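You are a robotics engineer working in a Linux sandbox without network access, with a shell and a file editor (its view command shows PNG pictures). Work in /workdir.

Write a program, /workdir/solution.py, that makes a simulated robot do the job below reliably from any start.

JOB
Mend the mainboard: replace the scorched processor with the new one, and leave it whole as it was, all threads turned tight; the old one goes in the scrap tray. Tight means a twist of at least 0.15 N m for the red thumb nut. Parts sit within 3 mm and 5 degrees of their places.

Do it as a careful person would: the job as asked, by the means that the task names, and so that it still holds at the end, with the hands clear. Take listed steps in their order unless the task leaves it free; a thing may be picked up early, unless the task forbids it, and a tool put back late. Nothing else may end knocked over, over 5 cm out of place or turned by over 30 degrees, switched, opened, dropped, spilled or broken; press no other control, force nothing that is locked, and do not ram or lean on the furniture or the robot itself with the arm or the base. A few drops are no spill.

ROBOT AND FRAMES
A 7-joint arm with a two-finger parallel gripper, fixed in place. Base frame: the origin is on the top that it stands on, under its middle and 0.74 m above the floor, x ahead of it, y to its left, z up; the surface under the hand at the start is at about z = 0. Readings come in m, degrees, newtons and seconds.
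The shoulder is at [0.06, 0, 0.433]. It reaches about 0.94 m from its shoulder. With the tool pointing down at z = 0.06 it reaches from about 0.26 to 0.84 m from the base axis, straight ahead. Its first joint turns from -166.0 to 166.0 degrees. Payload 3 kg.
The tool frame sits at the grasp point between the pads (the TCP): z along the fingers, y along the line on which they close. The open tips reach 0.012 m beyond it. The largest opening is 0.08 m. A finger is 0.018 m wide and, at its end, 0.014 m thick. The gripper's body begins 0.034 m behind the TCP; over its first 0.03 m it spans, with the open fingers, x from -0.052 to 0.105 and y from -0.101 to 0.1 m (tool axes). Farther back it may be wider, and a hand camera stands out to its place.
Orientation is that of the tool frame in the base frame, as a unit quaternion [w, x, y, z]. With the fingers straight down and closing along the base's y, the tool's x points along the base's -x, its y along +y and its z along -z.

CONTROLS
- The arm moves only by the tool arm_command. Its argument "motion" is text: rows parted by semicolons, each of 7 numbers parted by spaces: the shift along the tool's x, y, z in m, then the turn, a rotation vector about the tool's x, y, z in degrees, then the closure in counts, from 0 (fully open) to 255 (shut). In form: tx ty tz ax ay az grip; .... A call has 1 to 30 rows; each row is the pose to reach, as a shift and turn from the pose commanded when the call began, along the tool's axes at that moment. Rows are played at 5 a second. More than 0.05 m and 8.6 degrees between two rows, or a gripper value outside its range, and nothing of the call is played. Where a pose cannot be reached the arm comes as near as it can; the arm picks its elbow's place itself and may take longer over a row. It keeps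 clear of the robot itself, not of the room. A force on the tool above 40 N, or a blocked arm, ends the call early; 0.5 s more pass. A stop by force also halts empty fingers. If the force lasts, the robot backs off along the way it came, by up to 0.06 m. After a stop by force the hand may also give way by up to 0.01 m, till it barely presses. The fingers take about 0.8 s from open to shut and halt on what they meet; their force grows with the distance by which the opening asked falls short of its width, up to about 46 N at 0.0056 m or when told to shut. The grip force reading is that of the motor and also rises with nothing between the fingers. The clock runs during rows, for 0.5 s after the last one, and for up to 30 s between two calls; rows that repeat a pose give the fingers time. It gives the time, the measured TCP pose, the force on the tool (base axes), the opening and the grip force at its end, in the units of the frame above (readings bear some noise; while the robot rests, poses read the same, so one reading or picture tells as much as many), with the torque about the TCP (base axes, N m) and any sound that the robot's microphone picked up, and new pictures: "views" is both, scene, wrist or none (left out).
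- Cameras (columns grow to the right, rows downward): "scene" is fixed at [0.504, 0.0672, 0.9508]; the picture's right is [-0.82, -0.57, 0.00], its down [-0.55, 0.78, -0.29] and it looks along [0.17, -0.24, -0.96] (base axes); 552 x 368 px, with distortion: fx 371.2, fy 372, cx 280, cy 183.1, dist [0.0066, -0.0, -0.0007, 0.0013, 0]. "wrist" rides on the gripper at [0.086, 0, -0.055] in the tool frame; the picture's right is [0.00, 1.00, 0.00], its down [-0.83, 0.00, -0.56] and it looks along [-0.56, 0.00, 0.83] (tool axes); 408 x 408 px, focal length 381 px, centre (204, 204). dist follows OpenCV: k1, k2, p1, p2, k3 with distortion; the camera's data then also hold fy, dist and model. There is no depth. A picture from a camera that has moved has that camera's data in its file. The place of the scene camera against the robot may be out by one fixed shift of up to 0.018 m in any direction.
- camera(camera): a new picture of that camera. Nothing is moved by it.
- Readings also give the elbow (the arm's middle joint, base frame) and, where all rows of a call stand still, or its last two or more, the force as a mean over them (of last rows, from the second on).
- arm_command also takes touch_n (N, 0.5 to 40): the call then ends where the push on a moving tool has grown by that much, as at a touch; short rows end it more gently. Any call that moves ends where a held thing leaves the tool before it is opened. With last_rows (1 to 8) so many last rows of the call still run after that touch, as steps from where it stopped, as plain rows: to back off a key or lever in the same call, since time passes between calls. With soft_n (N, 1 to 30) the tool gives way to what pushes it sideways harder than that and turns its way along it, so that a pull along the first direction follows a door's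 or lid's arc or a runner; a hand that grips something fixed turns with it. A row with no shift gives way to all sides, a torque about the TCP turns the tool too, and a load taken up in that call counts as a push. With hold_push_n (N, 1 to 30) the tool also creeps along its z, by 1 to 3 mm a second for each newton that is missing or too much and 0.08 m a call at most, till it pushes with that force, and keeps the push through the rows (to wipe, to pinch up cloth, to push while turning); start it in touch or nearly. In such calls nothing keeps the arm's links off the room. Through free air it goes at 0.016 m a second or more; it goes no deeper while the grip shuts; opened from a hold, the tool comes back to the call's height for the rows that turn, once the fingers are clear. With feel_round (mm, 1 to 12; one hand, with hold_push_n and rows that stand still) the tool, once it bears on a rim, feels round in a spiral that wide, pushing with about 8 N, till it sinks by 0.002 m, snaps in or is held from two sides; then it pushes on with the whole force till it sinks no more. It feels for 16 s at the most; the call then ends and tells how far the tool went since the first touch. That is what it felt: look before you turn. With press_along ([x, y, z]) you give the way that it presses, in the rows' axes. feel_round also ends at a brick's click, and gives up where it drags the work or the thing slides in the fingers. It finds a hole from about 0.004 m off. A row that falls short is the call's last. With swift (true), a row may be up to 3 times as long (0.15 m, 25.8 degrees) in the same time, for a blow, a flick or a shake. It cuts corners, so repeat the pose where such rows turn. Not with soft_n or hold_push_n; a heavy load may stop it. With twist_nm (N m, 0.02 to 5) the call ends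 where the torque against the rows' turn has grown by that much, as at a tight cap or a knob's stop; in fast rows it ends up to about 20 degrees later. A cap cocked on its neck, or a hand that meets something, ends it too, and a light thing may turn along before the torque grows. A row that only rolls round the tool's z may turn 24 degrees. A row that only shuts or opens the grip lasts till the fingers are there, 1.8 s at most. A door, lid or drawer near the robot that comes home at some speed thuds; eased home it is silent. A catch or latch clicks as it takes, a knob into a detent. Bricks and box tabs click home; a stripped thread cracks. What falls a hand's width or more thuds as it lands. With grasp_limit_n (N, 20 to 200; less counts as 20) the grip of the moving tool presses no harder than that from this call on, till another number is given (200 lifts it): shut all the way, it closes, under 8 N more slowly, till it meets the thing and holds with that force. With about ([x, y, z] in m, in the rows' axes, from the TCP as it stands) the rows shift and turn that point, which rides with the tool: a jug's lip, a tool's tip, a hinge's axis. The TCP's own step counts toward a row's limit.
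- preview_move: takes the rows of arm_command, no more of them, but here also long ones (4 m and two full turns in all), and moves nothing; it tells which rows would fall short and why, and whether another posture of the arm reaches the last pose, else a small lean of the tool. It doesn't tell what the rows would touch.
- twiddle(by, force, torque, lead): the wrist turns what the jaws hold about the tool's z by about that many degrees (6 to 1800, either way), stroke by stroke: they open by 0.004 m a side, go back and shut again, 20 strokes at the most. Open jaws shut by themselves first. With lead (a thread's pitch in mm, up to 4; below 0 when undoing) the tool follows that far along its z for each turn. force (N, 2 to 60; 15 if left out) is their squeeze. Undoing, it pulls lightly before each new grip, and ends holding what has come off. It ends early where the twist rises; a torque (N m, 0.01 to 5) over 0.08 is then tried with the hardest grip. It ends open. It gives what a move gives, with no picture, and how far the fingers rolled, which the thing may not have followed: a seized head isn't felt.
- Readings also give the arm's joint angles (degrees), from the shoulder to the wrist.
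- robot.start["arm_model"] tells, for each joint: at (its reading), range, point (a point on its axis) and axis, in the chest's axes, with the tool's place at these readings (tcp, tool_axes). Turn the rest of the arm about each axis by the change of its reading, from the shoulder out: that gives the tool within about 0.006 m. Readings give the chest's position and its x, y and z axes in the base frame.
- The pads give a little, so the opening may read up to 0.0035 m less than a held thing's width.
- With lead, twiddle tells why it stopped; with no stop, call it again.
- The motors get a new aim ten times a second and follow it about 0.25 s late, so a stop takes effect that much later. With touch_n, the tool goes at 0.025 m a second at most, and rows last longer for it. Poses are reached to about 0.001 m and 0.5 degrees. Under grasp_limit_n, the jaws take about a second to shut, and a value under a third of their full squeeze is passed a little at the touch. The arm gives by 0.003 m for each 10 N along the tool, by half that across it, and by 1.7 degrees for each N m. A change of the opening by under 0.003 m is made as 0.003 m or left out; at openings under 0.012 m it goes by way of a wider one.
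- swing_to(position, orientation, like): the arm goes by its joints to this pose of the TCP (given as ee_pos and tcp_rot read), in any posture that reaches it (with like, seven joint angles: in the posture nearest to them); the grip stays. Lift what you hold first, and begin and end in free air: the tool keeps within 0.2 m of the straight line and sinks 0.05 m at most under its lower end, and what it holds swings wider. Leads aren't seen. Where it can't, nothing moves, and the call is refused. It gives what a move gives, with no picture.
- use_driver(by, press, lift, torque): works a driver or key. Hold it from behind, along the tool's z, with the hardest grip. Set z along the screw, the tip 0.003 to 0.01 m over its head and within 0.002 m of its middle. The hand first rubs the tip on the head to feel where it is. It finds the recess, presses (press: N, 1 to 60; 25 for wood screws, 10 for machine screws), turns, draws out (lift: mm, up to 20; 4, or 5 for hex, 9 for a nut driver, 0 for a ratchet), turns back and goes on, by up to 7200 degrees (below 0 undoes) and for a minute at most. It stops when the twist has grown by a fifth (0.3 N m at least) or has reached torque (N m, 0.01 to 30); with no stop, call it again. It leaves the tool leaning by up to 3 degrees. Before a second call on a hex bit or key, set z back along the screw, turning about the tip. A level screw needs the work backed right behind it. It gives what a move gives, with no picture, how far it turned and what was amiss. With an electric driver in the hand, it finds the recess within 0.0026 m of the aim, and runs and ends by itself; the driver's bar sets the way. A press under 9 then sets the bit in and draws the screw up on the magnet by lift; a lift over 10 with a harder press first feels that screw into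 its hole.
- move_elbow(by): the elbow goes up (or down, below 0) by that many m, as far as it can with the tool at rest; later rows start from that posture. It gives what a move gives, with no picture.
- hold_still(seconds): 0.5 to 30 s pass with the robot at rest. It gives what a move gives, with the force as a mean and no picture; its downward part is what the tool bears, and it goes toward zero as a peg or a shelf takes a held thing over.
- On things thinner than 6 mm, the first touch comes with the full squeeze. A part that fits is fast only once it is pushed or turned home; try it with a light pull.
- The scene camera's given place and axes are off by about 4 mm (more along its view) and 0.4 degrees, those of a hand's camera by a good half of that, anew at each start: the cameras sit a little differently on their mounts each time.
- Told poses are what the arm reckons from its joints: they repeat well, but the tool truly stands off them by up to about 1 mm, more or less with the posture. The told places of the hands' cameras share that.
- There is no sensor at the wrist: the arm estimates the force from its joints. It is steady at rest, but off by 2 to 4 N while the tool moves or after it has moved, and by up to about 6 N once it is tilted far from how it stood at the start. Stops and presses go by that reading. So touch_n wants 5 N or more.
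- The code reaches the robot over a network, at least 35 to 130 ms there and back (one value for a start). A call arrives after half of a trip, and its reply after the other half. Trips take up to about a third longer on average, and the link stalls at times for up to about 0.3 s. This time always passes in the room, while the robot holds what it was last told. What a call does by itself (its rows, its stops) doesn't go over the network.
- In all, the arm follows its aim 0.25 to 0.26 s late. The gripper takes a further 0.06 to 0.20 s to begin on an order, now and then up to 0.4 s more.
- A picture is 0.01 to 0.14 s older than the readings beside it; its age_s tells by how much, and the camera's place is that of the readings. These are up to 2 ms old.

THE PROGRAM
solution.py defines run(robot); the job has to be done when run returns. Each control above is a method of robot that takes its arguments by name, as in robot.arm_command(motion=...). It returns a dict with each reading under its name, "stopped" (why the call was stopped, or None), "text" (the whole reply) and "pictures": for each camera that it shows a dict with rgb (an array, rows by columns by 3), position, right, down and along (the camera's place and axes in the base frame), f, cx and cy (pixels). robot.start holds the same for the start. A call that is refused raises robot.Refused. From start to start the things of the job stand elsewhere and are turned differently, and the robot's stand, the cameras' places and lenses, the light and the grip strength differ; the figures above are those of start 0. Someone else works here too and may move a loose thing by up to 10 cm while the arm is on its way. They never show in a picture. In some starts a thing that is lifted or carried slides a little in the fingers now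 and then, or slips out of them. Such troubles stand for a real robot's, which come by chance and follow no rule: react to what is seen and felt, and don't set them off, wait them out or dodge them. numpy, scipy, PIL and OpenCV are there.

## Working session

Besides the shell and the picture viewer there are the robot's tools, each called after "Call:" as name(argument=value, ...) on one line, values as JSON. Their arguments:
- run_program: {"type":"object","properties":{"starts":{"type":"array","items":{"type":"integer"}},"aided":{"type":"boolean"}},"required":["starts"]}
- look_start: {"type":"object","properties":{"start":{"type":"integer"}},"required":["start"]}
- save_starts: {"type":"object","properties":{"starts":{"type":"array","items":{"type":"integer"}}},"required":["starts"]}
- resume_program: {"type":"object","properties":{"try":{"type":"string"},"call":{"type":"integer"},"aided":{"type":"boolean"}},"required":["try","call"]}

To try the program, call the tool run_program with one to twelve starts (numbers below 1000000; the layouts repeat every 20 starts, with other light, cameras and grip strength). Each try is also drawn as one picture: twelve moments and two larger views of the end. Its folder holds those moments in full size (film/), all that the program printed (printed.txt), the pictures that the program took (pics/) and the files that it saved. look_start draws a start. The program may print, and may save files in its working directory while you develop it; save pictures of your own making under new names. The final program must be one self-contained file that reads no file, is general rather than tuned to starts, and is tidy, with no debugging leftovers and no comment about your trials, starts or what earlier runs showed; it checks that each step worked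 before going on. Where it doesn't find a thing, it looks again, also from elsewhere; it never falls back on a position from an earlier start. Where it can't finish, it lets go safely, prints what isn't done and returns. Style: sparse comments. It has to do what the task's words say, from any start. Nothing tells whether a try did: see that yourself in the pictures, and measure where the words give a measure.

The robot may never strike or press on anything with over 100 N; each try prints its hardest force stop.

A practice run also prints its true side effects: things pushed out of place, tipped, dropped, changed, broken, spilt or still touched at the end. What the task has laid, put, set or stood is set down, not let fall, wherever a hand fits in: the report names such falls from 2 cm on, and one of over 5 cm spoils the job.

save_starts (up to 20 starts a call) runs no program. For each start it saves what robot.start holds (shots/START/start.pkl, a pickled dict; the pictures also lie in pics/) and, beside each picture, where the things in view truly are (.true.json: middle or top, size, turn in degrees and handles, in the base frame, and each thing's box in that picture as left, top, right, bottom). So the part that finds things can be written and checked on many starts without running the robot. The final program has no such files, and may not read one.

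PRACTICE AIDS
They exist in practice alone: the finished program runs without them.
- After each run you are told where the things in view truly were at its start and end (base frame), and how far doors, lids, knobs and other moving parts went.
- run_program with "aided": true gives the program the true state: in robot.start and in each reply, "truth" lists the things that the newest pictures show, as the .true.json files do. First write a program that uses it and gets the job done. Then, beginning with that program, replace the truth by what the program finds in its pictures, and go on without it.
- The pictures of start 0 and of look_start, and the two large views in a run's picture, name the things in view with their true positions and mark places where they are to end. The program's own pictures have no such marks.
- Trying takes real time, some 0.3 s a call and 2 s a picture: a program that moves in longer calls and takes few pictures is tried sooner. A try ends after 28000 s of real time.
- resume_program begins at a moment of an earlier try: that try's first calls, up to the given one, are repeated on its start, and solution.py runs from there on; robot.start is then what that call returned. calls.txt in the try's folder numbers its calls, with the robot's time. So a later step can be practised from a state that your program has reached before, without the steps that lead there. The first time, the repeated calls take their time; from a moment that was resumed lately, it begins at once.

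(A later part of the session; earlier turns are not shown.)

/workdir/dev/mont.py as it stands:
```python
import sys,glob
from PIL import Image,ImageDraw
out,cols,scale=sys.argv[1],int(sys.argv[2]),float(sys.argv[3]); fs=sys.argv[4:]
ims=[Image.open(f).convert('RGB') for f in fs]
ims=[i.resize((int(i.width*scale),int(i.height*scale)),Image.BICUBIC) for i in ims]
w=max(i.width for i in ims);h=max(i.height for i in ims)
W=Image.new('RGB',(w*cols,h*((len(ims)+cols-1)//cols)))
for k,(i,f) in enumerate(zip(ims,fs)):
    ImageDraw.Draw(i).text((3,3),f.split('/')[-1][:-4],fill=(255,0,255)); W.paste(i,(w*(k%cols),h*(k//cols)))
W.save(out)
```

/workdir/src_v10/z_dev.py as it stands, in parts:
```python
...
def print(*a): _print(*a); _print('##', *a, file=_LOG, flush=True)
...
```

View /workdir/dev/m334.png

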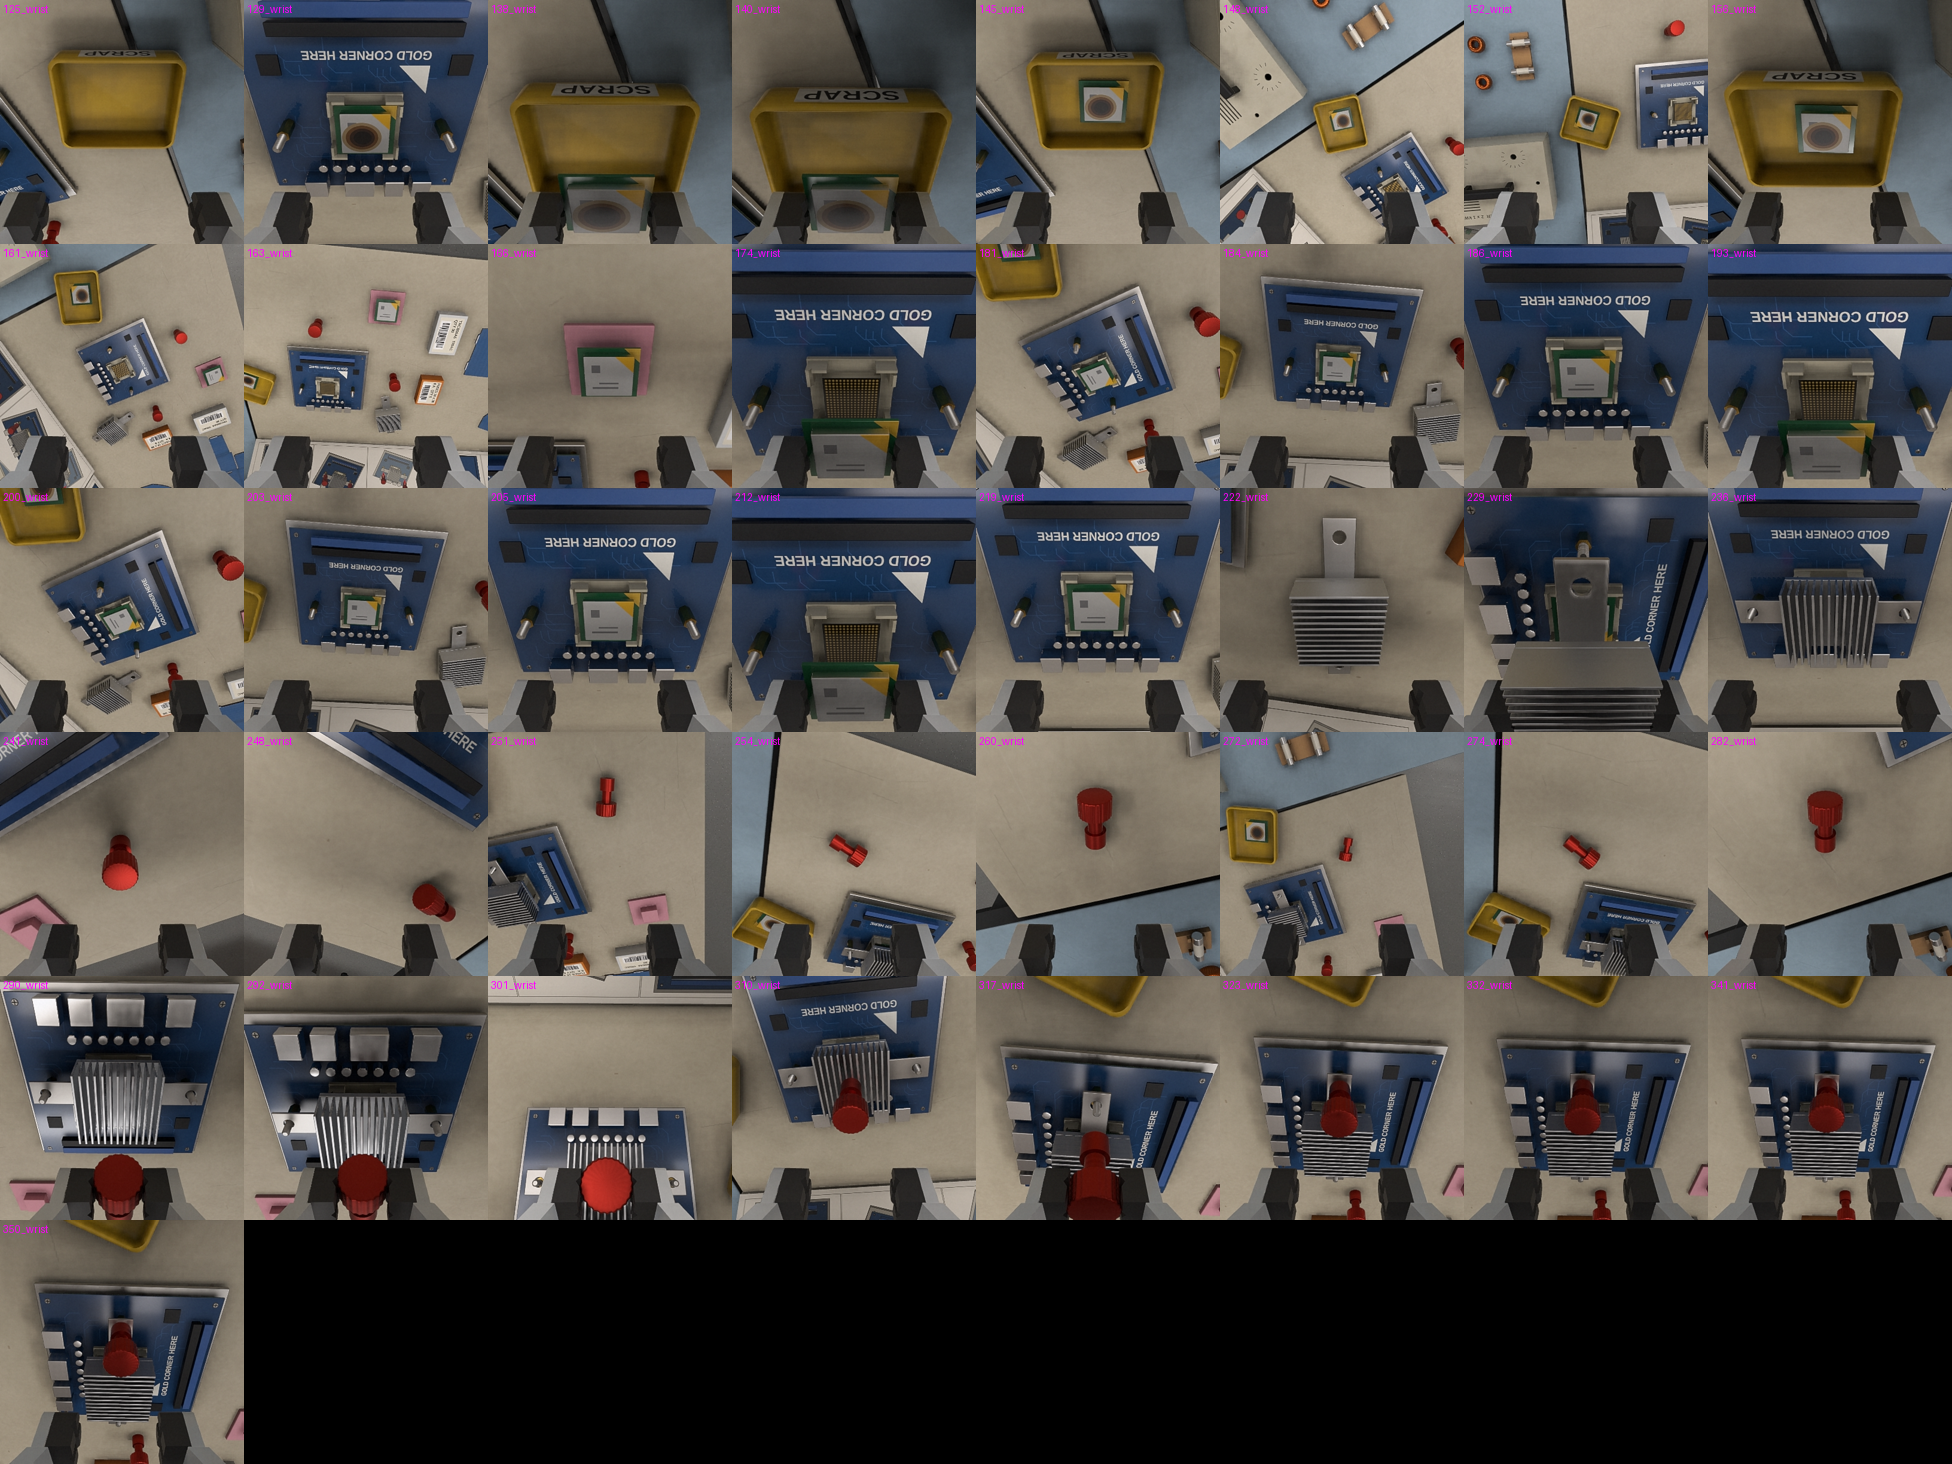

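```bash
cd /workdir && sed -n 215,245p runs/034_start334/calls.txt; ls dev/*.py dev/*.sh; grep -n "def locate" -A62 solution.py; cat src/z_dev*
```

```text
215 770.1 s arm_command
216 772.7 s arm_command
217 776.1 s arm_command
218 778.1 s arm_command
219 779.3 s arm_command
220 782.6 s arm_command
221 782.7 s camera
222 785.2 s move_elbow
223 790.4 s arm_command
224 790.5 s camera
225 793.1 s move_elbow
226 796.4 s arm_command
227 796.5 s camera
228 804.7 s arm_command
229 806.1 s arm_command
230 807.7 s arm_command
231 809.5 s arm_command
232 809.6 s camera
233 811.3 s arm_command
234 812.9 s arm_command
235 815.5 s arm_command
236 819.0 s arm_command
237 820.6 s arm_command
238 822.5 s arm_command
239 824.4 s arm_command
240 825.6 s arm_command
241 828.5 s arm_command
242 830.1 s arm_command
243 833.5 s arm_command
244 833.5 s camera
245 843.5 s arm_command
dev/S.py
dev/S3.py
dev/S5.py
dev/V.py
dev/after.sh
dev/base.py
dev/build.sh
dev/crop.py
dev/data.py
dev/drops.py
dev/e30.py
dev/e31.py
dev/e32.py
dev/e33.py
dev/e34.py
dev/e35.py
dev/e36.py
dev/e37.py
dev/e38.py
dev/e39.py
dev/e40.py
dev/e41.py
dev/e42.py
dev/e43.py
dev/e44.py
dev/e45.py
dev/ed.py
dev/final_032.py
dev/final_034.py
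dev/fitboard.py
dev/fitparts.py
dev/last.sh
dev/lg.sh
dev/mont.py
dev/moved.py
dev/pv.py
dev/s2.sh
dev/seated_sheet.py
dev/sum.sh
dev/t1.py
dev/t10.py
dev/t11.py
dev/t12.py
dev/t13.py
dev/t14.py
dev/t15.py
dev/t16.py
dev/t17.py
dev/t18.py
dev/t2.py
dev/t20.py
dev/t21.py
dev/t22.py
dev/t23.py
dev/t24.py
dev/t25.py
dev/t26.py
dev/t27.py
dev/t28.py
dev/t29.py
dev/t3.py
dev/t30.py
dev/t31.py
dev/t32.py
dev/t33.py
dev/t34.py
dev/t35.py
dev/t36.py
dev/t37.py
dev/t38.py
dev/t39.py
dev/t4.py
dev/t40.py
dev/t41.py
dev/t42.py
dev/t5.py
dev/t6.py
dev/t7.py
dev/t8.py
dev/t9.py
dev/tw.py
dev/tw2.py
dev/tw3.py
dev/tw4.py
dev/tws.py
dev/v_core.py
dev/v_models.py
dev/vis.py
dev/x1.py
dev/x2.py
dev/x_drop.py
dev/x_mode.py
dev/x_mode2.py
dev/x_tq.py
1098:    def locate(self, part, yaw_for):
1099-        """Measure a loose thing from close above, the hand at the yaw that suits its pose."""
1100-        if part.pose and not part.lost and self.measure(part, yaw_for):
1101-            return
1102-        last_known, part.lost, part.astray = part.pose, True, bool(part.pose)
1103-        for sighting in self.sightings(part):
1104-            try:
1105-                if (self.convincing(part, sighting) and self.identify(part, sighting)
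1106-                        and self.measure(part, yaw_for, [fit.view for fit in sighting.fits[1:]])):
1107-                    last_known, part.lost = part.pose, False
1108-                    return
1109-            finally:
1110-                part.pose = last_known
1111-        raise Stuck(f'the {part.name} is nowhere to be seen')
1112-
1113-    def identify(self, part, match):
1114-        """Take a match for the part, the right way round, unless it is the other processor."""
1115-        pose, views = match.pose, [fit.view for fit in match.fits]
1116-        bench = self.board.pose.p[2]
1117-        if pose.tilt < 5:
1118-            pose = flat(pose.p, pose.yaw).at_height(bench if pose.p[2] < bench + 2 else pose.p[2])
1119-        if pose.tilt > 170:
1120-            pose = hand(pose.p, pose.yaw)
1121-        if part.model is CHIP and face_down(views[-1], pose):
1122-            pose = pose if pose.tilt > 90 else pose @ hand((0, 0, 2.2))
1123-        elif part.model is CHIP:
1124-            if pose.tilt > 90 or any(scorched(view, pose) for view in views) != (part is self.old):
1125-                return False
1126-            pose = gold_corner_first(views, pose)
1127-        elif part is self.cooler and abs(wrap(pose.yaw - part.pose.yaw)) > 90:
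1128-            pose = pose.turned(180)
1129-        part.pose = pose
1130-        return True
1131-
1132-    def watch_load(self, view):
1133-        """Measure where the held part sits in the fingers; it may have slid or swung there.
1134-
1135-        One picture tells little of the distance, so the simplest change that fits it is believed.
1136-        """
1137-        def fit(slide, freedom, doubt):
1138-            guess = (view.tool @ self.grip).raised(-slide)
1139-            match = track([view], self.load.model, guess, freedom, reach=6, frame=view.tool)
1140-            drift = apart(match.pose.p, guess.p)
1141-            return match._replace(score=match.score - doubt - np.clip(0.1 * (drift - 1.3), 0, 0.1))
1142-
1143-        depth = 0.05 if self.load.model is NUT else 0.4
1144-        matches = [fit(0, (1.5, 1.5, depth, 0.1, 0.1, 1), 0)]
1145-        if matches[0].score < 0.85:
1146-            matches += [fit(slide, (depth, 1.5, 2, 0.1, 0.1, 1), 0.04) for slide in range(2, 17, 2)]
1147-            matches += [fit(slide, (3, 1.5, 2, 0.3, 3, 1), 0.1) for slide in range(-4, 17, 2)]
1148-        match = best(matches)
1149-        if match.score > POSSIBLE:
1150-            self.grip = view.tool.inv() @ match.pose
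1151-# ---------------------------------------------------------------- the job
1152-
1153-LEAD, TIGHT = 0.8, 0.15
1154-WHOLE_THREAD, SNUG = 6 * 360, 45  # degrees that a nut has left to turn
1155-PITCH_RANGE = (-28, 54)
1156-
1157-
1158-def fallen(part, pose):
1159-    return part.model is NUT and pose.tilt > 25
1160-


# ================================================================ DEV ONLY
import sys as _sys, pickle as _pickle, traceback as _tb, json as _json
np.set_printoptions(suppress=True, precision=2, linewidth=200)
_NAMES = ('processor', 'finned cooler', 'red thumb nut', 'scorched processor', 'mainboard', 'scrap tray', 'chip stand')
_LOG = open('log.txt', 'w')
_print = print
def print(*a): _print(*a); _print('##', *a, file=_LOG, flush=True)
def _log(*a): _print(*a, file=_LOG, flush=True)
def _where():
    return '>'.join(f.name for f in _tb.extract_stack() if f.filename == _where.__code__.co_filename and not f.name.startswith(('_', '<', 'run', 'attempt', 'play', 'follow', 'go')))
class _Spy:
    def __init__(s, r):
        s.r = r; s.start = r.start; s.Refused = r.Refused; s.n = 0; s.seen = {}; s.views = {}; s.last = r.start; s.hook = None
    def __getattr__(s, name):
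        def _call(**k):
            r = getattr(s.r, name)(**k); s.n += 1
            if name == 'camera':
                _log(s.n, 'PIC', k['camera'], _where())
                s.views[s.n] = dict(cam=(_J[0].arm.camera.p.tolist(), _J[0].arm.camera.R.tolist()), p=s.last['ee_pos'], q=s.last['tcp_rot'], w=s.last['width'], where=_where(), truth=r.get('truth'), mount=list(_J[0].arm.mount))
                for t in r.get('truth') or []:
                    if t['name'] in _NAMES and 'centre' in t:
                        key = (t['name'], tuple(t['centre']), t['tilt'], tuple(t['foot_top_z']), round(t['yaw']) % 360)
                        if key not in s.seen:
                            s.seen[key] = 1; _log('      T', t['name'], np.round(np.array(t['centre']) * 1e3), t['yaw'], t['tilt'], t['foot_top_z'])
                return r
            s.last = r
            q = r['tcp_rot']; P = Pose(np.array(r['ee_pos']) * 1e3, Rotation.from_quat([q[1], q[2], q[3], q[0]]).as_matrix())
            extra = ' | '.join(l[:150] for l in r['text'].split('\n') if not l.startswith(('chest', 'elbow', 'truth', 'time', 'ee_pos', 'tcp_rot', 'force:', 'torque', 'width', 'gripper_f', 'joint', 'mean force')))
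            o = {a: b for a, b in k.items() if a != 'motion'}
            _log(s.n, f"t{r['time']:.0f}", _where(), o or '', np.round(P.p, 1), f"y{P.yaw:.1f} tl{180 - P.tilt:.1f} F{r['force']} Tz{r['torque'][2]} w{r['width'] * 1e3:.1f}/{r['gripper_force']} q3,7 {r['joint angles'][2]:.0f},{r['joint angles'][6]:.0f}", extra.replace('the force on the tool changed by as much as was asked; the commanded pose', 'TOUCH')[:260])
            if s.hook: s.hook(s, r)
            return s.last
        return _call
_track = track
def track(views, model, guess, freedom, boxes=(), reach=12, frame=None):
    m = _track(views, model, guess, freedom, boxes, reach, frame)
    name = {id(v): k for k, v in globals().items() if k in ('BOARD', 'NUT', 'CHIP', 'COOLER', 'TRAY')}[id(model)]
    caller = _sys._getframe(1).f_code.co_name
    names = [x.name for x in _tb.extract_stack()][:-1]
    caller = [n for n in names if not n.startswith('<') and n not in ('best', 'fit', 'hunt')][-1]
    f = frame or guess
    text = ' '.join(map(str, ('      fit', caller, name, f'{m.score:.2f}/{m.fits[-1].expected}', np.round(m.pose.p, 2), f'y{m.pose.yaw:.2f} tl{m.pose.tilt:.1f}', 'd', f.step_to(m.pose @ guess.inv() @ f))))
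    if caller == 'watch_load': text += f' grip {(f.inv() @ m.pose).p}'
    m.fits[0].text = text
    if not {'best', 'hunt', 'watch_load'} & set(names) and (m.score > 0.45 or caller != 'search'): _log(text)
    return m
_best = best
def best(ms):
    ms = list(ms); m = _best(ms)
    if m.score > 0.45 or 'fit search' not in m.fits[0].text: _log(m.fits[0].text, f'*{[x is m for x in ms].index(True)}/{len(ms)} first {ms[0].score:.2f}')
    return m
_wring = Arm.wring
def _wring2(self, *a):
    t = _wring(self, *a); T = self.robot.r.camera(camera='wrist').get('truth') if self.robot.start.get('truth') else None; self.robot.n += T is not None
    if T is not None: self.robot.views[self.robot.n] = dict(where='skip')
    _log(f'   >> twist {t:.2f}', [(x['yaw'], x['foot_top_z'][0]) for x in T or [] if x['name'] == 'red thumb nut' and apart(np.array(x['centre']) * 1e3, self.aim.p) < 10]); return t
Arm.wring = _wring2
_gauge = Job.gauge
def _gauge2(self, nut):
    g = _gauge(self, nut); _log(f'   >> gauge {nut.name[0]} {g:.0f} count {self.to_turn.get(nut, 0):.0f}'); return g
Job.gauge = _gauge2
_J = []
_init = Job.__init__
def _init2(self, arm):
    _init(self, arm); _J.append(self)
Job.__init__ = _init2
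_attempt = Job.attempt
_STATES = {}
def _attempt2(self, step, **k):
    robot = self.arm.robot; self.arm.robot = None; reading = self.arm.reading; self.arm.reading = None
    def _flat(o):
        if isinstance(o, Pose): return ('P', o.p.tolist(), o.R.tolist())
        return o
    _STATES[robot.n] = dict(mount=list(self.arm.mount), closure=self.arm.closure, parts={p.name: (_flat(p.pose), bool(p.mounted)) for p in self.parts + [self.board, self.tray]})
    self.arm.robot = robot; self.arm.reading = reading
    _log('==== STEP', len(_STATES) - 1, 'at call', robot.n)
    return _attempt(self, step, **k)
Job.attempt = _attempt2
_run = run
def run(robot):
    spy = _Spy(robot)
    try:
        if '_setup' in globals(): _setup(spy)
        _run(spy)
    except Exception:
        _log(_tb.format_exc()); _print(_tb.format_exc())
    finally:
        _print('\n' * 3000)
        _json.dump(spy.views, open('views.json', 'w')); _json.dump(_STATES, open('states.json', 'w'))
```

```bash
cd /workdir && grep -n "^class Arm" -A190 solution.py; grep -n "^class View" -A45 solution.py
```

```text
694:class Arm:
695-    """The robot's controls, by way of poses in the base frame.
696-
697-    The tool follows its aim in jerks of almost a millimetre, so moves start from the
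698-    aim, which is kept as a running mean of the readings.
699-    """
700-
701-    def __init__(self, robot):
702-        self.robot, self.reading = robot, robot.start
703-        self.aim, self.aim_readings = self.pose, 1
704-        self.camera = self.pose.inv() @ View(robot.start['pictures']['wrist']).told
705-        self.mount = np.zeros(6)
706-        self.closure = self.counts(self.width)
707-        self.held_width, self.knocks = None, 0
708-
709-    @staticmethod
710-    def counts(width):
711-        return int(np.clip(round(255 * (1 - width / 80)), 0, 255))
712-
713-    @property
714-    def pose(self):
715-        w, x, y, z = self.reading['tcp_rot']
716-        return Pose(np.array(self.reading['ee_pos']) / MM, Rotation.from_quat([x, y, z, w]).as_matrix())
717-
718-    @property
719-    def width(self):
720-        return self.reading['width'] / MM
721-
722-    @property
723-    def yaw(self):
724-        """The hand's yaw, counted on past a half turn as the wrist joint is."""
725-        rough = bearing(self.aim.p) - self.reading['joint angles'][6]
726-        return rough + wrap(self.aim.yaw - rough)
727-
728-    def view(self, camera='wrist'):
729-        picture = self.robot.camera(camera=camera)['pictures'][camera]
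730-        return View(picture, self.mount, self.camera, self.width) if camera == 'wrist' else View(picture)
731-
732-    def update_aim(self, end):
733-        if self.reading['stopped']:
734-            way = unit(end.p - self.aim.p)
735-            end = end.shifted(way * ((self.pose.p - end.p) @ way))
736-        error = end.step_to(self.pose)
737-        self.aim_readings = 1 if np.abs(error).max() > 2.5 else min(self.aim_readings + 1, 6)
738-        self.aim = end.nudged(error / self.aim_readings)
739-
740-    def play(self, path, **options):
741-        rows = (self.aim.step_to(pose) * [MM, MM, MM, 1, 1, 1] for pose in path)
742-        motion = '; '.join(' '.join(f'{v:.5f}' for v in row) + f' {self.closure}' for row in rows)
743-        self.reading = self.robot.arm_command(motion=motion, **options)
744-        self.update_aim(path[-1])
745-        stopped = self.reading['stopped']
746-        if self.held_width and self.width < self.held_width - 4:
747-            self.held_width = None
748-            raise Mishap('the part slipped out of the fingers')
749-        if 'out of reach' in self.reading['text']:
750-            raise Mishap('a pose was out of reach')
751-        if stopped and 'touch_n' not in options:
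752-            self.knocks += 1
753-            raise Stuck('the arm keeps meeting something') if self.knocks > 2 else Mishap(stopped)
754-        return stopped
755-
756-    def follow(self, path, **options):
757-        """Lead the tool through these poses; tell whether a touch ended it."""
758-        return any(self.play(path[first:first + 22], **options) for first in range(0, len(path), 22))
759-
760-    def route(self, target, stride):
761-        """A straight way to a pose, turning the way that the wrist has room for."""
762-        turn = wrap(target.yaw - self.yaw)
763-        if abs(turn) > 5:
764-            turn = bearing(target.p) + WRIST_MIDDLE + wrist_turn(target.p, target.yaw) - self.yaw
765-        return straight(self.aim, target, stride, turn)
766-
767-    def go(self, target, stride=40.0, **options):
768-        return self.follow(self.route(target, stride), **options)
769-
770-    def rise(self, by, stride=20.0, **options):
771-        return self.go(self.aim.raised(by), stride, **options)
772-
773-    def raise_elbow(self):
774-        """Turns of the hand let the elbow sink to one side, from where it may swing round."""
775-        if abs(self.reading['joint angles'][2]) > 20:
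776-            self.reading = self.robot.move_elbow(by=0.2)
777-
778-    def untangle(self):
779-        if abs(self.reading['joint angles'][2]) > 75:
780-            self.go(self.aim.at_height(300))
781-            self.reading = self.robot.swing_to(position=self.reading['ee_pos'],
782-                                               orientation=self.reading['tcp_rot'],
783-                                               like=[bearing(self.aim.p), 20, 0, 120, 0, 40, -45])
784-            self.aim, self.aim_readings = self.pose, 1
785-
786-    def feel(self, target, beyond=0.0):
787-        """Feel the way straight to a pose; tell how far short of it a touch ended it, if one did."""
788-        way, touch = unit(target.p - self.aim.p), None
789-        if (target.p - self.aim.p) @ way > 16 and self.go(target.shifted(-13 * way), 4, touch_n=7):
790-            touch = (target.p - self.pose.p) @ way
791-        for _ in range(5):
792-            if not self.go(target.shifted(beyond * way), 1, touch_n=5):
793-                return None
794-            earlier, touch = touch, (target.p - self.pose.p) @ way
795-            if touch < 0.7 or (earlier is not None and earlier - touch < 0.5):
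796-                break
797-        return touch
798-
799-    def jaws(self, width):
800-        self.held_width = None
801-        if self.closure != self.counts(width) or abs(self.width - width) > 3:
802-            self.closure = self.counts(width)
803-            self.play([self.aim])
804-
805-    def grasp(self, squeeze):
806-        self.closure = 255
807-        self.play([self.aim], grasp_limit_n=squeeze)
808-        self.held_width = self.width if self.width > 2 else None
809-
810-    def twiddle(self, angle, lead, squeeze):
811-        """Turn a nut along its thread; tell why that ended early, and how far the fingers rolled."""
812-        options = dict(lead=lead, torque=0.08) if angle > 0 else dict(lead=-lead)
813-        self.held_width = None
814-        self.reading = self.robot.twiddle(by=float(angle), force=squeeze, **options)
815-        self.aim, self.aim_readings = self.pose, 1
816-        self.closure = 255 if self.reading['gripper_force'] > 5 else self.counts(self.width)
817-        return self.reading['stopped'], self.reading['fingers rolled']
818-
819-    def wring(self, opening, way=1):
820-        """One stroke, clockwise or back, with the hardest grip; tell the twist that letting go releases."""
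821-        self.grasp(200)
822-        self.play([self.aim.turned(way * angle) for angle in (12, 24, 36, 46, 52, 56, 60)])
823-        wound = self.reading['torque'][2]
824-        self.jaws(opening)
825-        twist = way * (wound - self.reading['torque'][2])
826-        self.play([self.aim.turned(way * angle) for angle in (-20, -40, -60)])
827-        return twist
828-
829-
830-# ---------------------------------------------------------------- keeping track of things
831-
832-CHIP_SEAT, COOLER_SEAT, NUT_SEAT, NUT_PERCH = 21.7, 26.7, 31.7, 36.0
833-TRAY_FLOOR, STAND_TOP, TALLEST_LOOSE = 4.0, 15.0, 38.0
834-NUT_HEAD, NUT_LEAN = (0, 0, 31.5), 82
835-OVERHEAD, WORK_RADIUS = 300, 220
836-
837-# The levels and leans at which a loose thing is looked for: first the likely ones, then the others.
838-RESTS = {TRAY: [[(0, 0)]],
839-         CHIP: [[(STAND_TOP, 0)], [(15, 20), (15, 40)]],
840-         COOLER: [[(0, 0)], [(COOLER_SEAT, 0), (15, 15), (18, 30)], [(30, 55)]],
841-         NUT: [[(0, 0), (10, NUT_LEAN), (38, 180)], [(22, 0), (50, 0), (10, 28), (18, 55), (40, 110)]]}
842-
843-Hold = namedtuple('Hold', 'widths opening squeeze height slack turns footprint')
844-NUT_HOLD = Hold((18.5, 23.5), 36, 30, 33.0, 9, sorted(range(-180, 180, 30), key=abs), [(-14, 14, -33, 33)])
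845-ENDWISE_HOLD = NUT_HOLD._replace(widths=(34.5, 42), opening=50, height=18.85)
846-CHIP_HOLD = Hold((27, 39.5), 46, 22, 9.6, 5.5, (-90, 90), [(-20, 20, -44, 44), (-44, 44, -20, 20)])
847-COOLER_HOLD = Hold((49.5, 54.5), 64, 35, 20.0, 13, (0, 180),
848-                   [(-61, 61, -10, 10), (-27, 27, -27, 27), (-11, 11, -47, 47)])
849-Way = namedtuple('Way', 'tool hold drawback')
850-
851-
852-class Part:
853-    def __init__(self, name, model, hold=None, seat=None):
854-        self.name, self.model, self.hold, self.seat = name, model, hold, seat
855-        self.pose = None
856-        self.mounted = self.lost = self.astray = False
857-
858-
859-def gold_corner_first(views, pose):
860-    """A processor's pose, turned so that its gold corner lies toward its +x and +y."""
861-    corner = np.array([(12.5, 12.5, 4.9), (9, 13, 4.9), (13, 9, 4.9), (11, 11, 4.9)])
862-    poses = [pose.turned(turn) for turn in range(0, 360, 90)]
863-    gold = np.mean([[view.colours(each(corner)) @ CHANNELS[GOLD] for view in views] for each in poses], (1, 2))
864-    second, first = np.sort(gold)[-2:]
865-    if first < second + 12:
866-        raise Mishap('the gold corner of the processor is not to be seen')
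867-    return poses[gold.argmax()]
868-
869-
870-def scorched(view, pose):
871-    middle = view.colours(pose(lattice((-3, -3, 4.9), (3, 3, 4.9), 2)))
872-    corners = view.colours(pose(lattice((-12.5, -12.5, 4.9), (12.5, 12.5, 4.9), 25)))
873-    return np.median(middle[:, 1]) < 0.8 * np.median(corners[:, 1])
874-
875-
876-def face_down(view, pose):
877-    """Whether a processor shows its green underside."""
878-    return view.colours(pose(lattice((-12, -12, 2), (12, 12, 2), 4)), view.paint(GREEN)).mean() > 0.75
879-
880-
881-def finned(view, pose):
882-    """Whether stripes at the even pitch of the cooler's fins show there."""
883-    points = lattice((-24, -18, COOLER.top), (24, 18, COOLER.top), 1)
884-    shades = view.colours(pose(points)).mean(1)
150:class View:
151-    def __init__(self, picture, mount=np.zeros(6), camera=None, width=None):
152-        self.rgb = np.asarray(picture['rgb'], np.float32)
153-        self.smooth = cv2.GaussianBlur(self.rgb, (0, 0), 0.7)
154-        u, _, vt = np.linalg.svd(np.array([picture[k] for k in ('right', 'down', 'along')]).T)
155-        self.told = Pose(np.array(picture['position']) / MM, u @ vt)
156-        self.focal = np.array([picture['f'], picture.get('fy', picture['f'])])
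157-        self.centre = np.array([picture['cx'], picture['cy']]) - 0.5
158-        self.dist = picture.get('dist')
159-        self.tool, self.fingers = None, []
160-        if camera:
161-            tool = self.tool = self.told @ camera.inv()
162-            gap = width / 2 - 2
163-            self.fingers = [box(tool, (-11, gap, -40), (11, gap + 19, 14)),
164-                            box(tool, (-11, -gap - 19, -40), (11, -gap, 14)),
165-                            box(tool, (-13, gap, -40), (13, gap + 32, -4)),
166-                            box(tool, (-13, -gap - 32, -40), (13, -gap, -4))]
167-        self.remount(mount)
168-
169-    def remount(self, mount):
170-        self.eye = self.told.nudged(mount)
171-
172-    def project(self, points):
173-        local = (np.asarray(points, float) - self.eye.p) @ self.eye.R
174-        xy = local[..., :2] / np.maximum(local[..., 2:], 1.0)
175-        if self.dist is not None:
176-            k1, k2, p1, p2, k3 = self.dist
177-            x, y = xy[..., 0], xy[..., 1]
178-            r2 = np.minimum(x * x + y * y, 1.5)
179-            gain = 1 + r2 * (k1 + r2 * (k2 + r2 * k3))
180-            xy = np.stack([x * gain + 2 * p1 * x * y + p2 * (r2 + 2 * x * x),
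181-                           y * gain + 2 * p2 * x * y + p1 * (r2 + 2 * y * y)], -1)
182-        return xy * self.focal + self.centre
183-
184-    def sees(self, points, boxes=(), margin=4):
185-        uv = self.project(points)
186-        inside = ((uv > margin) & (uv < np.array(self.rgb.shape[1::-1]) - 1 - margin)).all(-1)
187-        behind = hidden(self.eye.p, np.reshape(points, (-1, 3)), list(boxes) + self.fingers)
188-        return inside & ~behind.reshape(inside.shape)
189-
190-    def gap(self, point, other):
191-        """How far beside the line of sight to a point another one lies."""
192-        return np.linalg.norm(np.cross(other - self.eye.p, unit(point - self.eye.p)))
193-
194-    def sample(self, uv, image=None):
195-        uv = np.clip(uv, -1e4, 1e4).astype(np.float32)
```

```bash
cd /workdir && cat > solution.py <<'E'
def run(robot):
    s = robot.start
    print({k: s.get(k) for k in ('time', 'ee_pos', 'tcp_rot', 'width', 'force', 'gripper_force', 'stopped')})
    for cam in ('wrist', 'scene'):
        r = robot.camera(camera=cam)
        print(cam, [(t['centre'], t['tilt']) for t in r.get('truth') or [] if t['name'] == 'red thumb nut'])
E
python dev/mont.py dev/m334b.png 3 1.5 runs/034_start334/pics/{163,241,248}_wrist.png; for n in 057 241 248; do cat runs/034_start334/pics/${n}_wrist.json; echo; done
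```

```text
{"position": [0.4678, -0.1966, 0.1307], "right": [-0.864, 0.5034, 0.0045], "down": [0.4189, 0.7141, 0.5609], "along": [0.2792, 0.4865, -0.8279], "f": 381.2, "cx": 204.0, "cy": 204.0, "age_s": 0.115}
{"position": [0.4681, -0.1968, 0.1421], "right": [-0.8672, 0.498, 0.0019], "down": [0.4137, 0.7183, 0.5593], "along": [0.2771, 0.4858, -0.8289], "f": 381.2, "cx": 204.0, "cy": 204.0, "age_s": 0.089}
{"position": [0.5518, -0.197, 0.1421], "right": [-0.868, -0.4967, 0.0018], "down": [-0.4101, 0.7187, 0.5617], "along": [-0.2802, 0.4867, -0.8274], "f": 381.2, "cx": 204.0, "cy": 204.0, "age_s": 0.118}
```

Call:
resume_program(try="034_start334", call=218, aided=true)

```text
start 334: the program ran to its end; ended at 778 s after 2 calls; force stops 0; side effects: none; picture: runs/035_start334/film.png
truly, at the start (base frame, m): processor middle [0.625, -0.085, 0.018], turned 180.0 degrees; finned cooler middle [0.53, -0.253, 0.04], turned -180.0 degrees; red thumb nut middle [0.58, -0.253, 0.051], turned -180.0 degrees; red thumb nut middle [0.48, -0.253, 0.051], turned -180.0 degrees; scrap tray top [0.371, -0.26, 0.004], turned -21.0 degrees; chip stand middle [0.625, -0.085, 0.008], turned 180.0 degrees; white triac carton middle [0.735, -0.12, 0.009], turned -90.0 degrees; cartridge fuse middle [0.27, -0.119, 0.011], turned -180.0 degrees
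truly, at the end (base frame, m): finned cooler middle [0.529, -0.252, 0.04], turned 180.0 degrees; red thumb nut middle [0.658, -0.225, 0.019], turned 61.0 degrees; red thumb nut middle [0.433, -0.105, 0.01], turned 77.0 degrees; chip stand middle [0.625, -0.085, 0.008], turned 180.0 degrees; mainboard middle [0.529, -0.244, 0.02], turned 180.0 degrees; scrap tray middle [0.372, -0.26, 0.011], turned -21.0 degrees; white triac carton middle [0.735, -0.12, 0.009], turned -90.0 degrees; cartridge fuse middle [0.27, -0.119, 0.011], turned -180.0 degrees; fuse rest middle [0.27, -0.14, 0.005], turned 180.0 degrees; cartridge fuse middle [0.27, -0.163, 0.011], turned -180.0 degrees; orange fuse carton middle [0.735, -0.25, 0.009], turned -90.0 degrees; ring choke middle [0.2, -0.115, 0.007], turned -180.0 degrees; ring choke middle [0.2, -0.175, 0.007], turned -180.0 degrees; blue mailer right inner wall middle [0.829, -0.159, 0.002], turned to 0.0 degrees (shut 90.0, open 0.0); blue mailer right wall top middle [0.862, -0.159, 0.002], turned to 0.0 degrees (shut 90.0, open 0.0); triac module middle [0.135, -0.115, 0.017], turned 180.0 degrees
truly, parts that move: blue mailer right inner wall turns from 90 (shut) to 0 (open) degrees: 0 at the start, 0 to 0 on the way, 0 at the end; blue mailer right wall top turns from 90 (shut) to 0 (open) degrees: 0 at the start, 0 to 0 on the way, 0 at the end; blue mailer right back ear turns from 90 (shut) to 0 (open) degrees: 0 at the start, 0 to 0 on the way, 0 at the end; blue mailer right outer wall turns from 90 (shut) to 0 (open) degrees: -0 at the start, -0 to -0 on the way, -0 at the end; blue mailer right lid wing turns from 90 (shut) to 0 (open) degrees: 0 at the start, 0 to 0 on the way, 0 at the end; blue mailer right front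 ear turns from 90 (shut) to 0 (open) degrees: -0 at the start, -0 to -0 on the way, -0 at the end
{'time': 778.1, 'ee_pos': [0.51, -0.1223, 0.0333], 'tcp_rot': [0.001, -0.5, 0.866, 0.0], 'width': 0.0, 'force': [0.4, 1.3, 0.2], 'gripper_force': 12.5, 'stopped': None}
wrist [([0.658, -0.225, 0.019], 0), ([0.433, -0.105, 0.01], 81)]
scene [([0.658, -0.225, 0.019], 0), ([0.433, -0.105, 0.01], 81)]
```

View /workdir/dev/m334b.png

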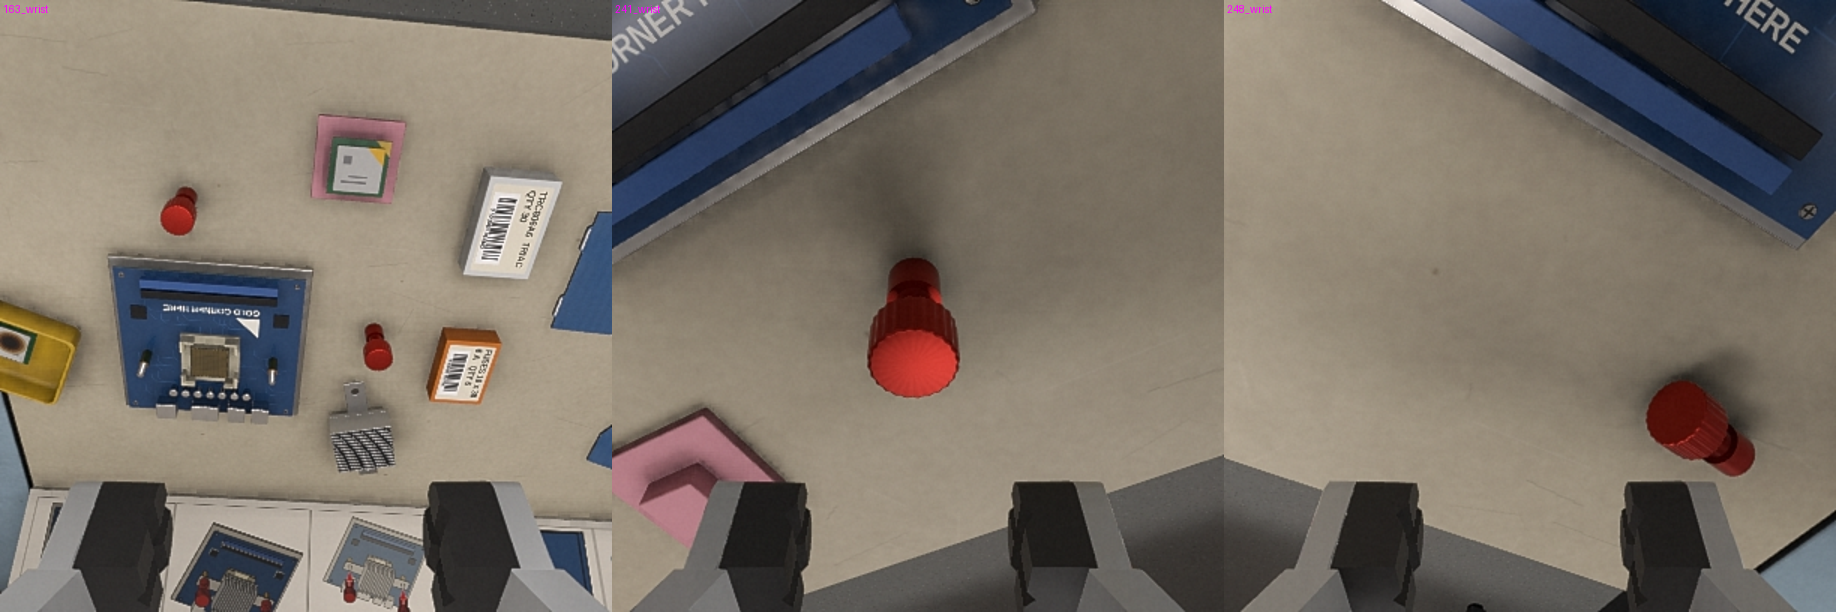

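Call:
resume_program(try="034_start334", call=216, aided=true)

```text
start 334: the program ran to its end; ended at 773 s after 2 calls; force stops 0; side effects: none; picture: runs/036_start334/film.png
truly, at the start (base frame, m): processor middle [0.625, -0.085, 0.018], turned 180.0 degrees; finned cooler middle [0.53, -0.253, 0.04], turned -180.0 degrees; red thumb nut middle [0.58, -0.253, 0.051], turned -180.0 degrees; red thumb nut middle [0.48, -0.253, 0.051], turned -180.0 degrees; scrap tray top [0.371, -0.26, 0.004], turned -21.0 degrees; chip stand middle [0.625, -0.085, 0.008], turned 180.0 degrees; white triac carton middle [0.735, -0.12, 0.009], turned -90.0 degrees; cartridge fuse middle [0.27, -0.119, 0.011], turned -180.0 degrees
truly, at the end (base frame, m): finned cooler middle [0.529, -0.252, 0.04], turned 180.0 degrees; red thumb nut middle [0.658, -0.225, 0.019], turned 61.0 degrees; red thumb nut middle [0.433, -0.105, 0.01], turned 77.0 degrees; scorched processor middle [0.367, -0.256, 0.007], turned -22.0 degrees; chip stand middle [0.625, -0.085, 0.008], turned 180.0 degrees; mainboard middle [0.529, -0.244, 0.02], turned 180.0 degrees; scrap tray middle [0.372, -0.26, 0.011], turned -21.0 degrees; white triac carton middle [0.735, -0.12, 0.009], turned -90.0 degrees; cartridge fuse middle [0.27, -0.119, 0.011], turned -180.0 degrees; fuse rest middle [0.27, -0.14, 0.005], turned 180.0 degrees; cartridge fuse middle [0.27, -0.163, 0.011], turned -180.0 degrees; orange fuse carton middle [0.735, -0.25, 0.009], turned -90.0 degrees; ring choke middle [0.2, -0.115, 0.007], turned -180.0 degrees; ring choke middle [0.2, -0.175, 0.007], turned -180.0 degrees; blue mailer right inner wall middle [0.829, -0.159, 0.002], turned to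 0.0 degrees (shut 90.0, open 0.0); blue mailer right wall top middle [0.862, -0.159, 0.002], turned to 0.0 degrees (shut 90.0, open 0.0)
truly, parts that move: blue mailer right inner wall turns from 90 (shut) to 0 (open) degrees: 0 at the start, 0 to 0 on the way, 0 at the end; blue mailer right wall top turns from 90 (shut) to 0 (open) degrees: 0 at the start, 0 to 0 on the way, 0 at the end; blue mailer right back ear turns from 90 (shut) to 0 (open) degrees: 0 at the start, 0 to 0 on the way, 0 at the end; blue mailer right outer wall turns from 90 (shut) to 0 (open) degrees: -0 at the start, -0 to -0 on the way, -0 at the end; blue mailer right lid wing turns from 90 (shut) to 0 (open) degrees: 0 at the start, 0 to 0 on the way, 0 at the end; blue mailer right front ear turns from 90 (shut) to 0 (open) degrees: -0 at the start, -0 to -0 on the way, -0 at the end
{'time': 772.7, 'ee_pos': [0.5096, -0.1223, 0.0464], 'tcp_rot': [0.002, -0.5, 0.866, 0.0], 'width': 0.036, 'force': [0.0, 0.6, 0.9], 'gripper_force': 0.0, 'stopped': None}
wrist [([0.658, -0.225, 0.019], 0), ([0.433, -0.105, 0.01], 81)]
scene [([0.658, -0.225, 0.019], 0), ([0.433, -0.105, 0.01], 81)]
```

Call:
resume_program(try="034_start334", call=215, aided=true)

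```text
start 334: the program ran to its end; ended at 770 s after 2 calls; force stops 0; side effects: none; picture: runs/037_start334/film.png
truly, at the start (base frame, m): processor middle [0.625, -0.085, 0.018], turned 180.0 degrees; finned cooler middle [0.53, -0.253, 0.04], turned -180.0 degrees; red thumb nut middle [0.58, -0.253, 0.051], turned -180.0 degrees; red thumb nut middle [0.48, -0.253, 0.051], turned -180.0 degrees; scrap tray top [0.371, -0.26, 0.004], turned -21.0 degrees; chip stand middle [0.625, -0.085, 0.008], turned 180.0 degrees; white triac carton middle [0.735, -0.12, 0.009], turned -90.0 degrees; cartridge fuse middle [0.27, -0.119, 0.011], turned -180.0 degrees
truly, at the end (base frame, m): finned cooler middle [0.529, -0.252, 0.04], turned 180.0 degrees; red thumb nut middle [0.658, -0.225, 0.019], turned 61.0 degrees; red thumb nut middle [0.443, -0.105, 0.017], turned 73.0 degrees; scorched processor middle [0.367, -0.256, 0.007], turned -22.0 degrees; chip stand middle [0.625, -0.085, 0.008], turned 180.0 degrees; mainboard middle [0.529, -0.244, 0.02], turned 180.0 degrees; scrap tray middle [0.372, -0.26, 0.011], turned -21.0 degrees; white triac carton middle [0.735, -0.12, 0.009], turned -90.0 degrees; cartridge fuse middle [0.27, -0.119, 0.011], turned -180.0 degrees; fuse rest middle [0.27, -0.14, 0.005], turned 180.0 degrees; cartridge fuse middle [0.27, -0.163, 0.011], turned -180.0 degrees; orange fuse carton middle [0.735, -0.25, 0.009], turned -90.0 degrees; ring choke middle [0.2, -0.115, 0.007], turned -180.0 degrees; ring choke middle [0.2, -0.175, 0.007], turned -180.0 degrees; blue mailer right inner wall middle [0.829, -0.159, 0.002], turned to 0.0 degrees (shut 90.0, open 0.0); blue mailer right wall top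 middle [0.862, -0.159, 0.002], turned to 0.0 degrees (shut 90.0, open 0.0)
truly, parts that move: blue mailer right inner wall turns from 90 (shut) to 0 (open) degrees: 0 at the start, 0 to 0 on the way, 0 at the end; blue mailer right wall top turns from 90 (shut) to 0 (open) degrees: 0 at the start, 0 to 0 on the way, 0 at the end; blue mailer right back ear turns from 90 (shut) to 0 (open) degrees: 0 at the start, 0 to 0 on the way, 0 at the end; blue mailer right outer wall turns from 90 (shut) to 0 (open) degrees: -0 at the start, -0 to -0 on the way, -0 at the end; blue mailer right lid wing turns from 90 (shut) to 0 (open) degrees: 0 at the start, 0 to 0 on the way, 0 at the end; blue mailer right front ear turns from 90 (shut) to 0 (open) degrees: -0 at the start, -0 to -0 on the way, -0 at the end
{'time': 770.1, 'ee_pos': [0.5102, -0.1222, 0.0829], 'tcp_rot': [-0.002, -0.501, 0.866, -0.001], 'width': 0.036, 'force': [-0.3, 1.0, -0.6], 'gripper_force': 0.0, 'stopped': None}
wrist [([0.658, -0.225, 0.019], 0), ([0.45, -0.106, 0.02], 10)]
scene [([0.658, -0.225, 0.019], 0), ([0.439, -0.104, 0.02], 45)]
```

```bash
cd /workdir && cp dev/final_034.py solution.py && cmp solution.py runs/034_start324/solution.py && echo identical
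```

```text
identical
```

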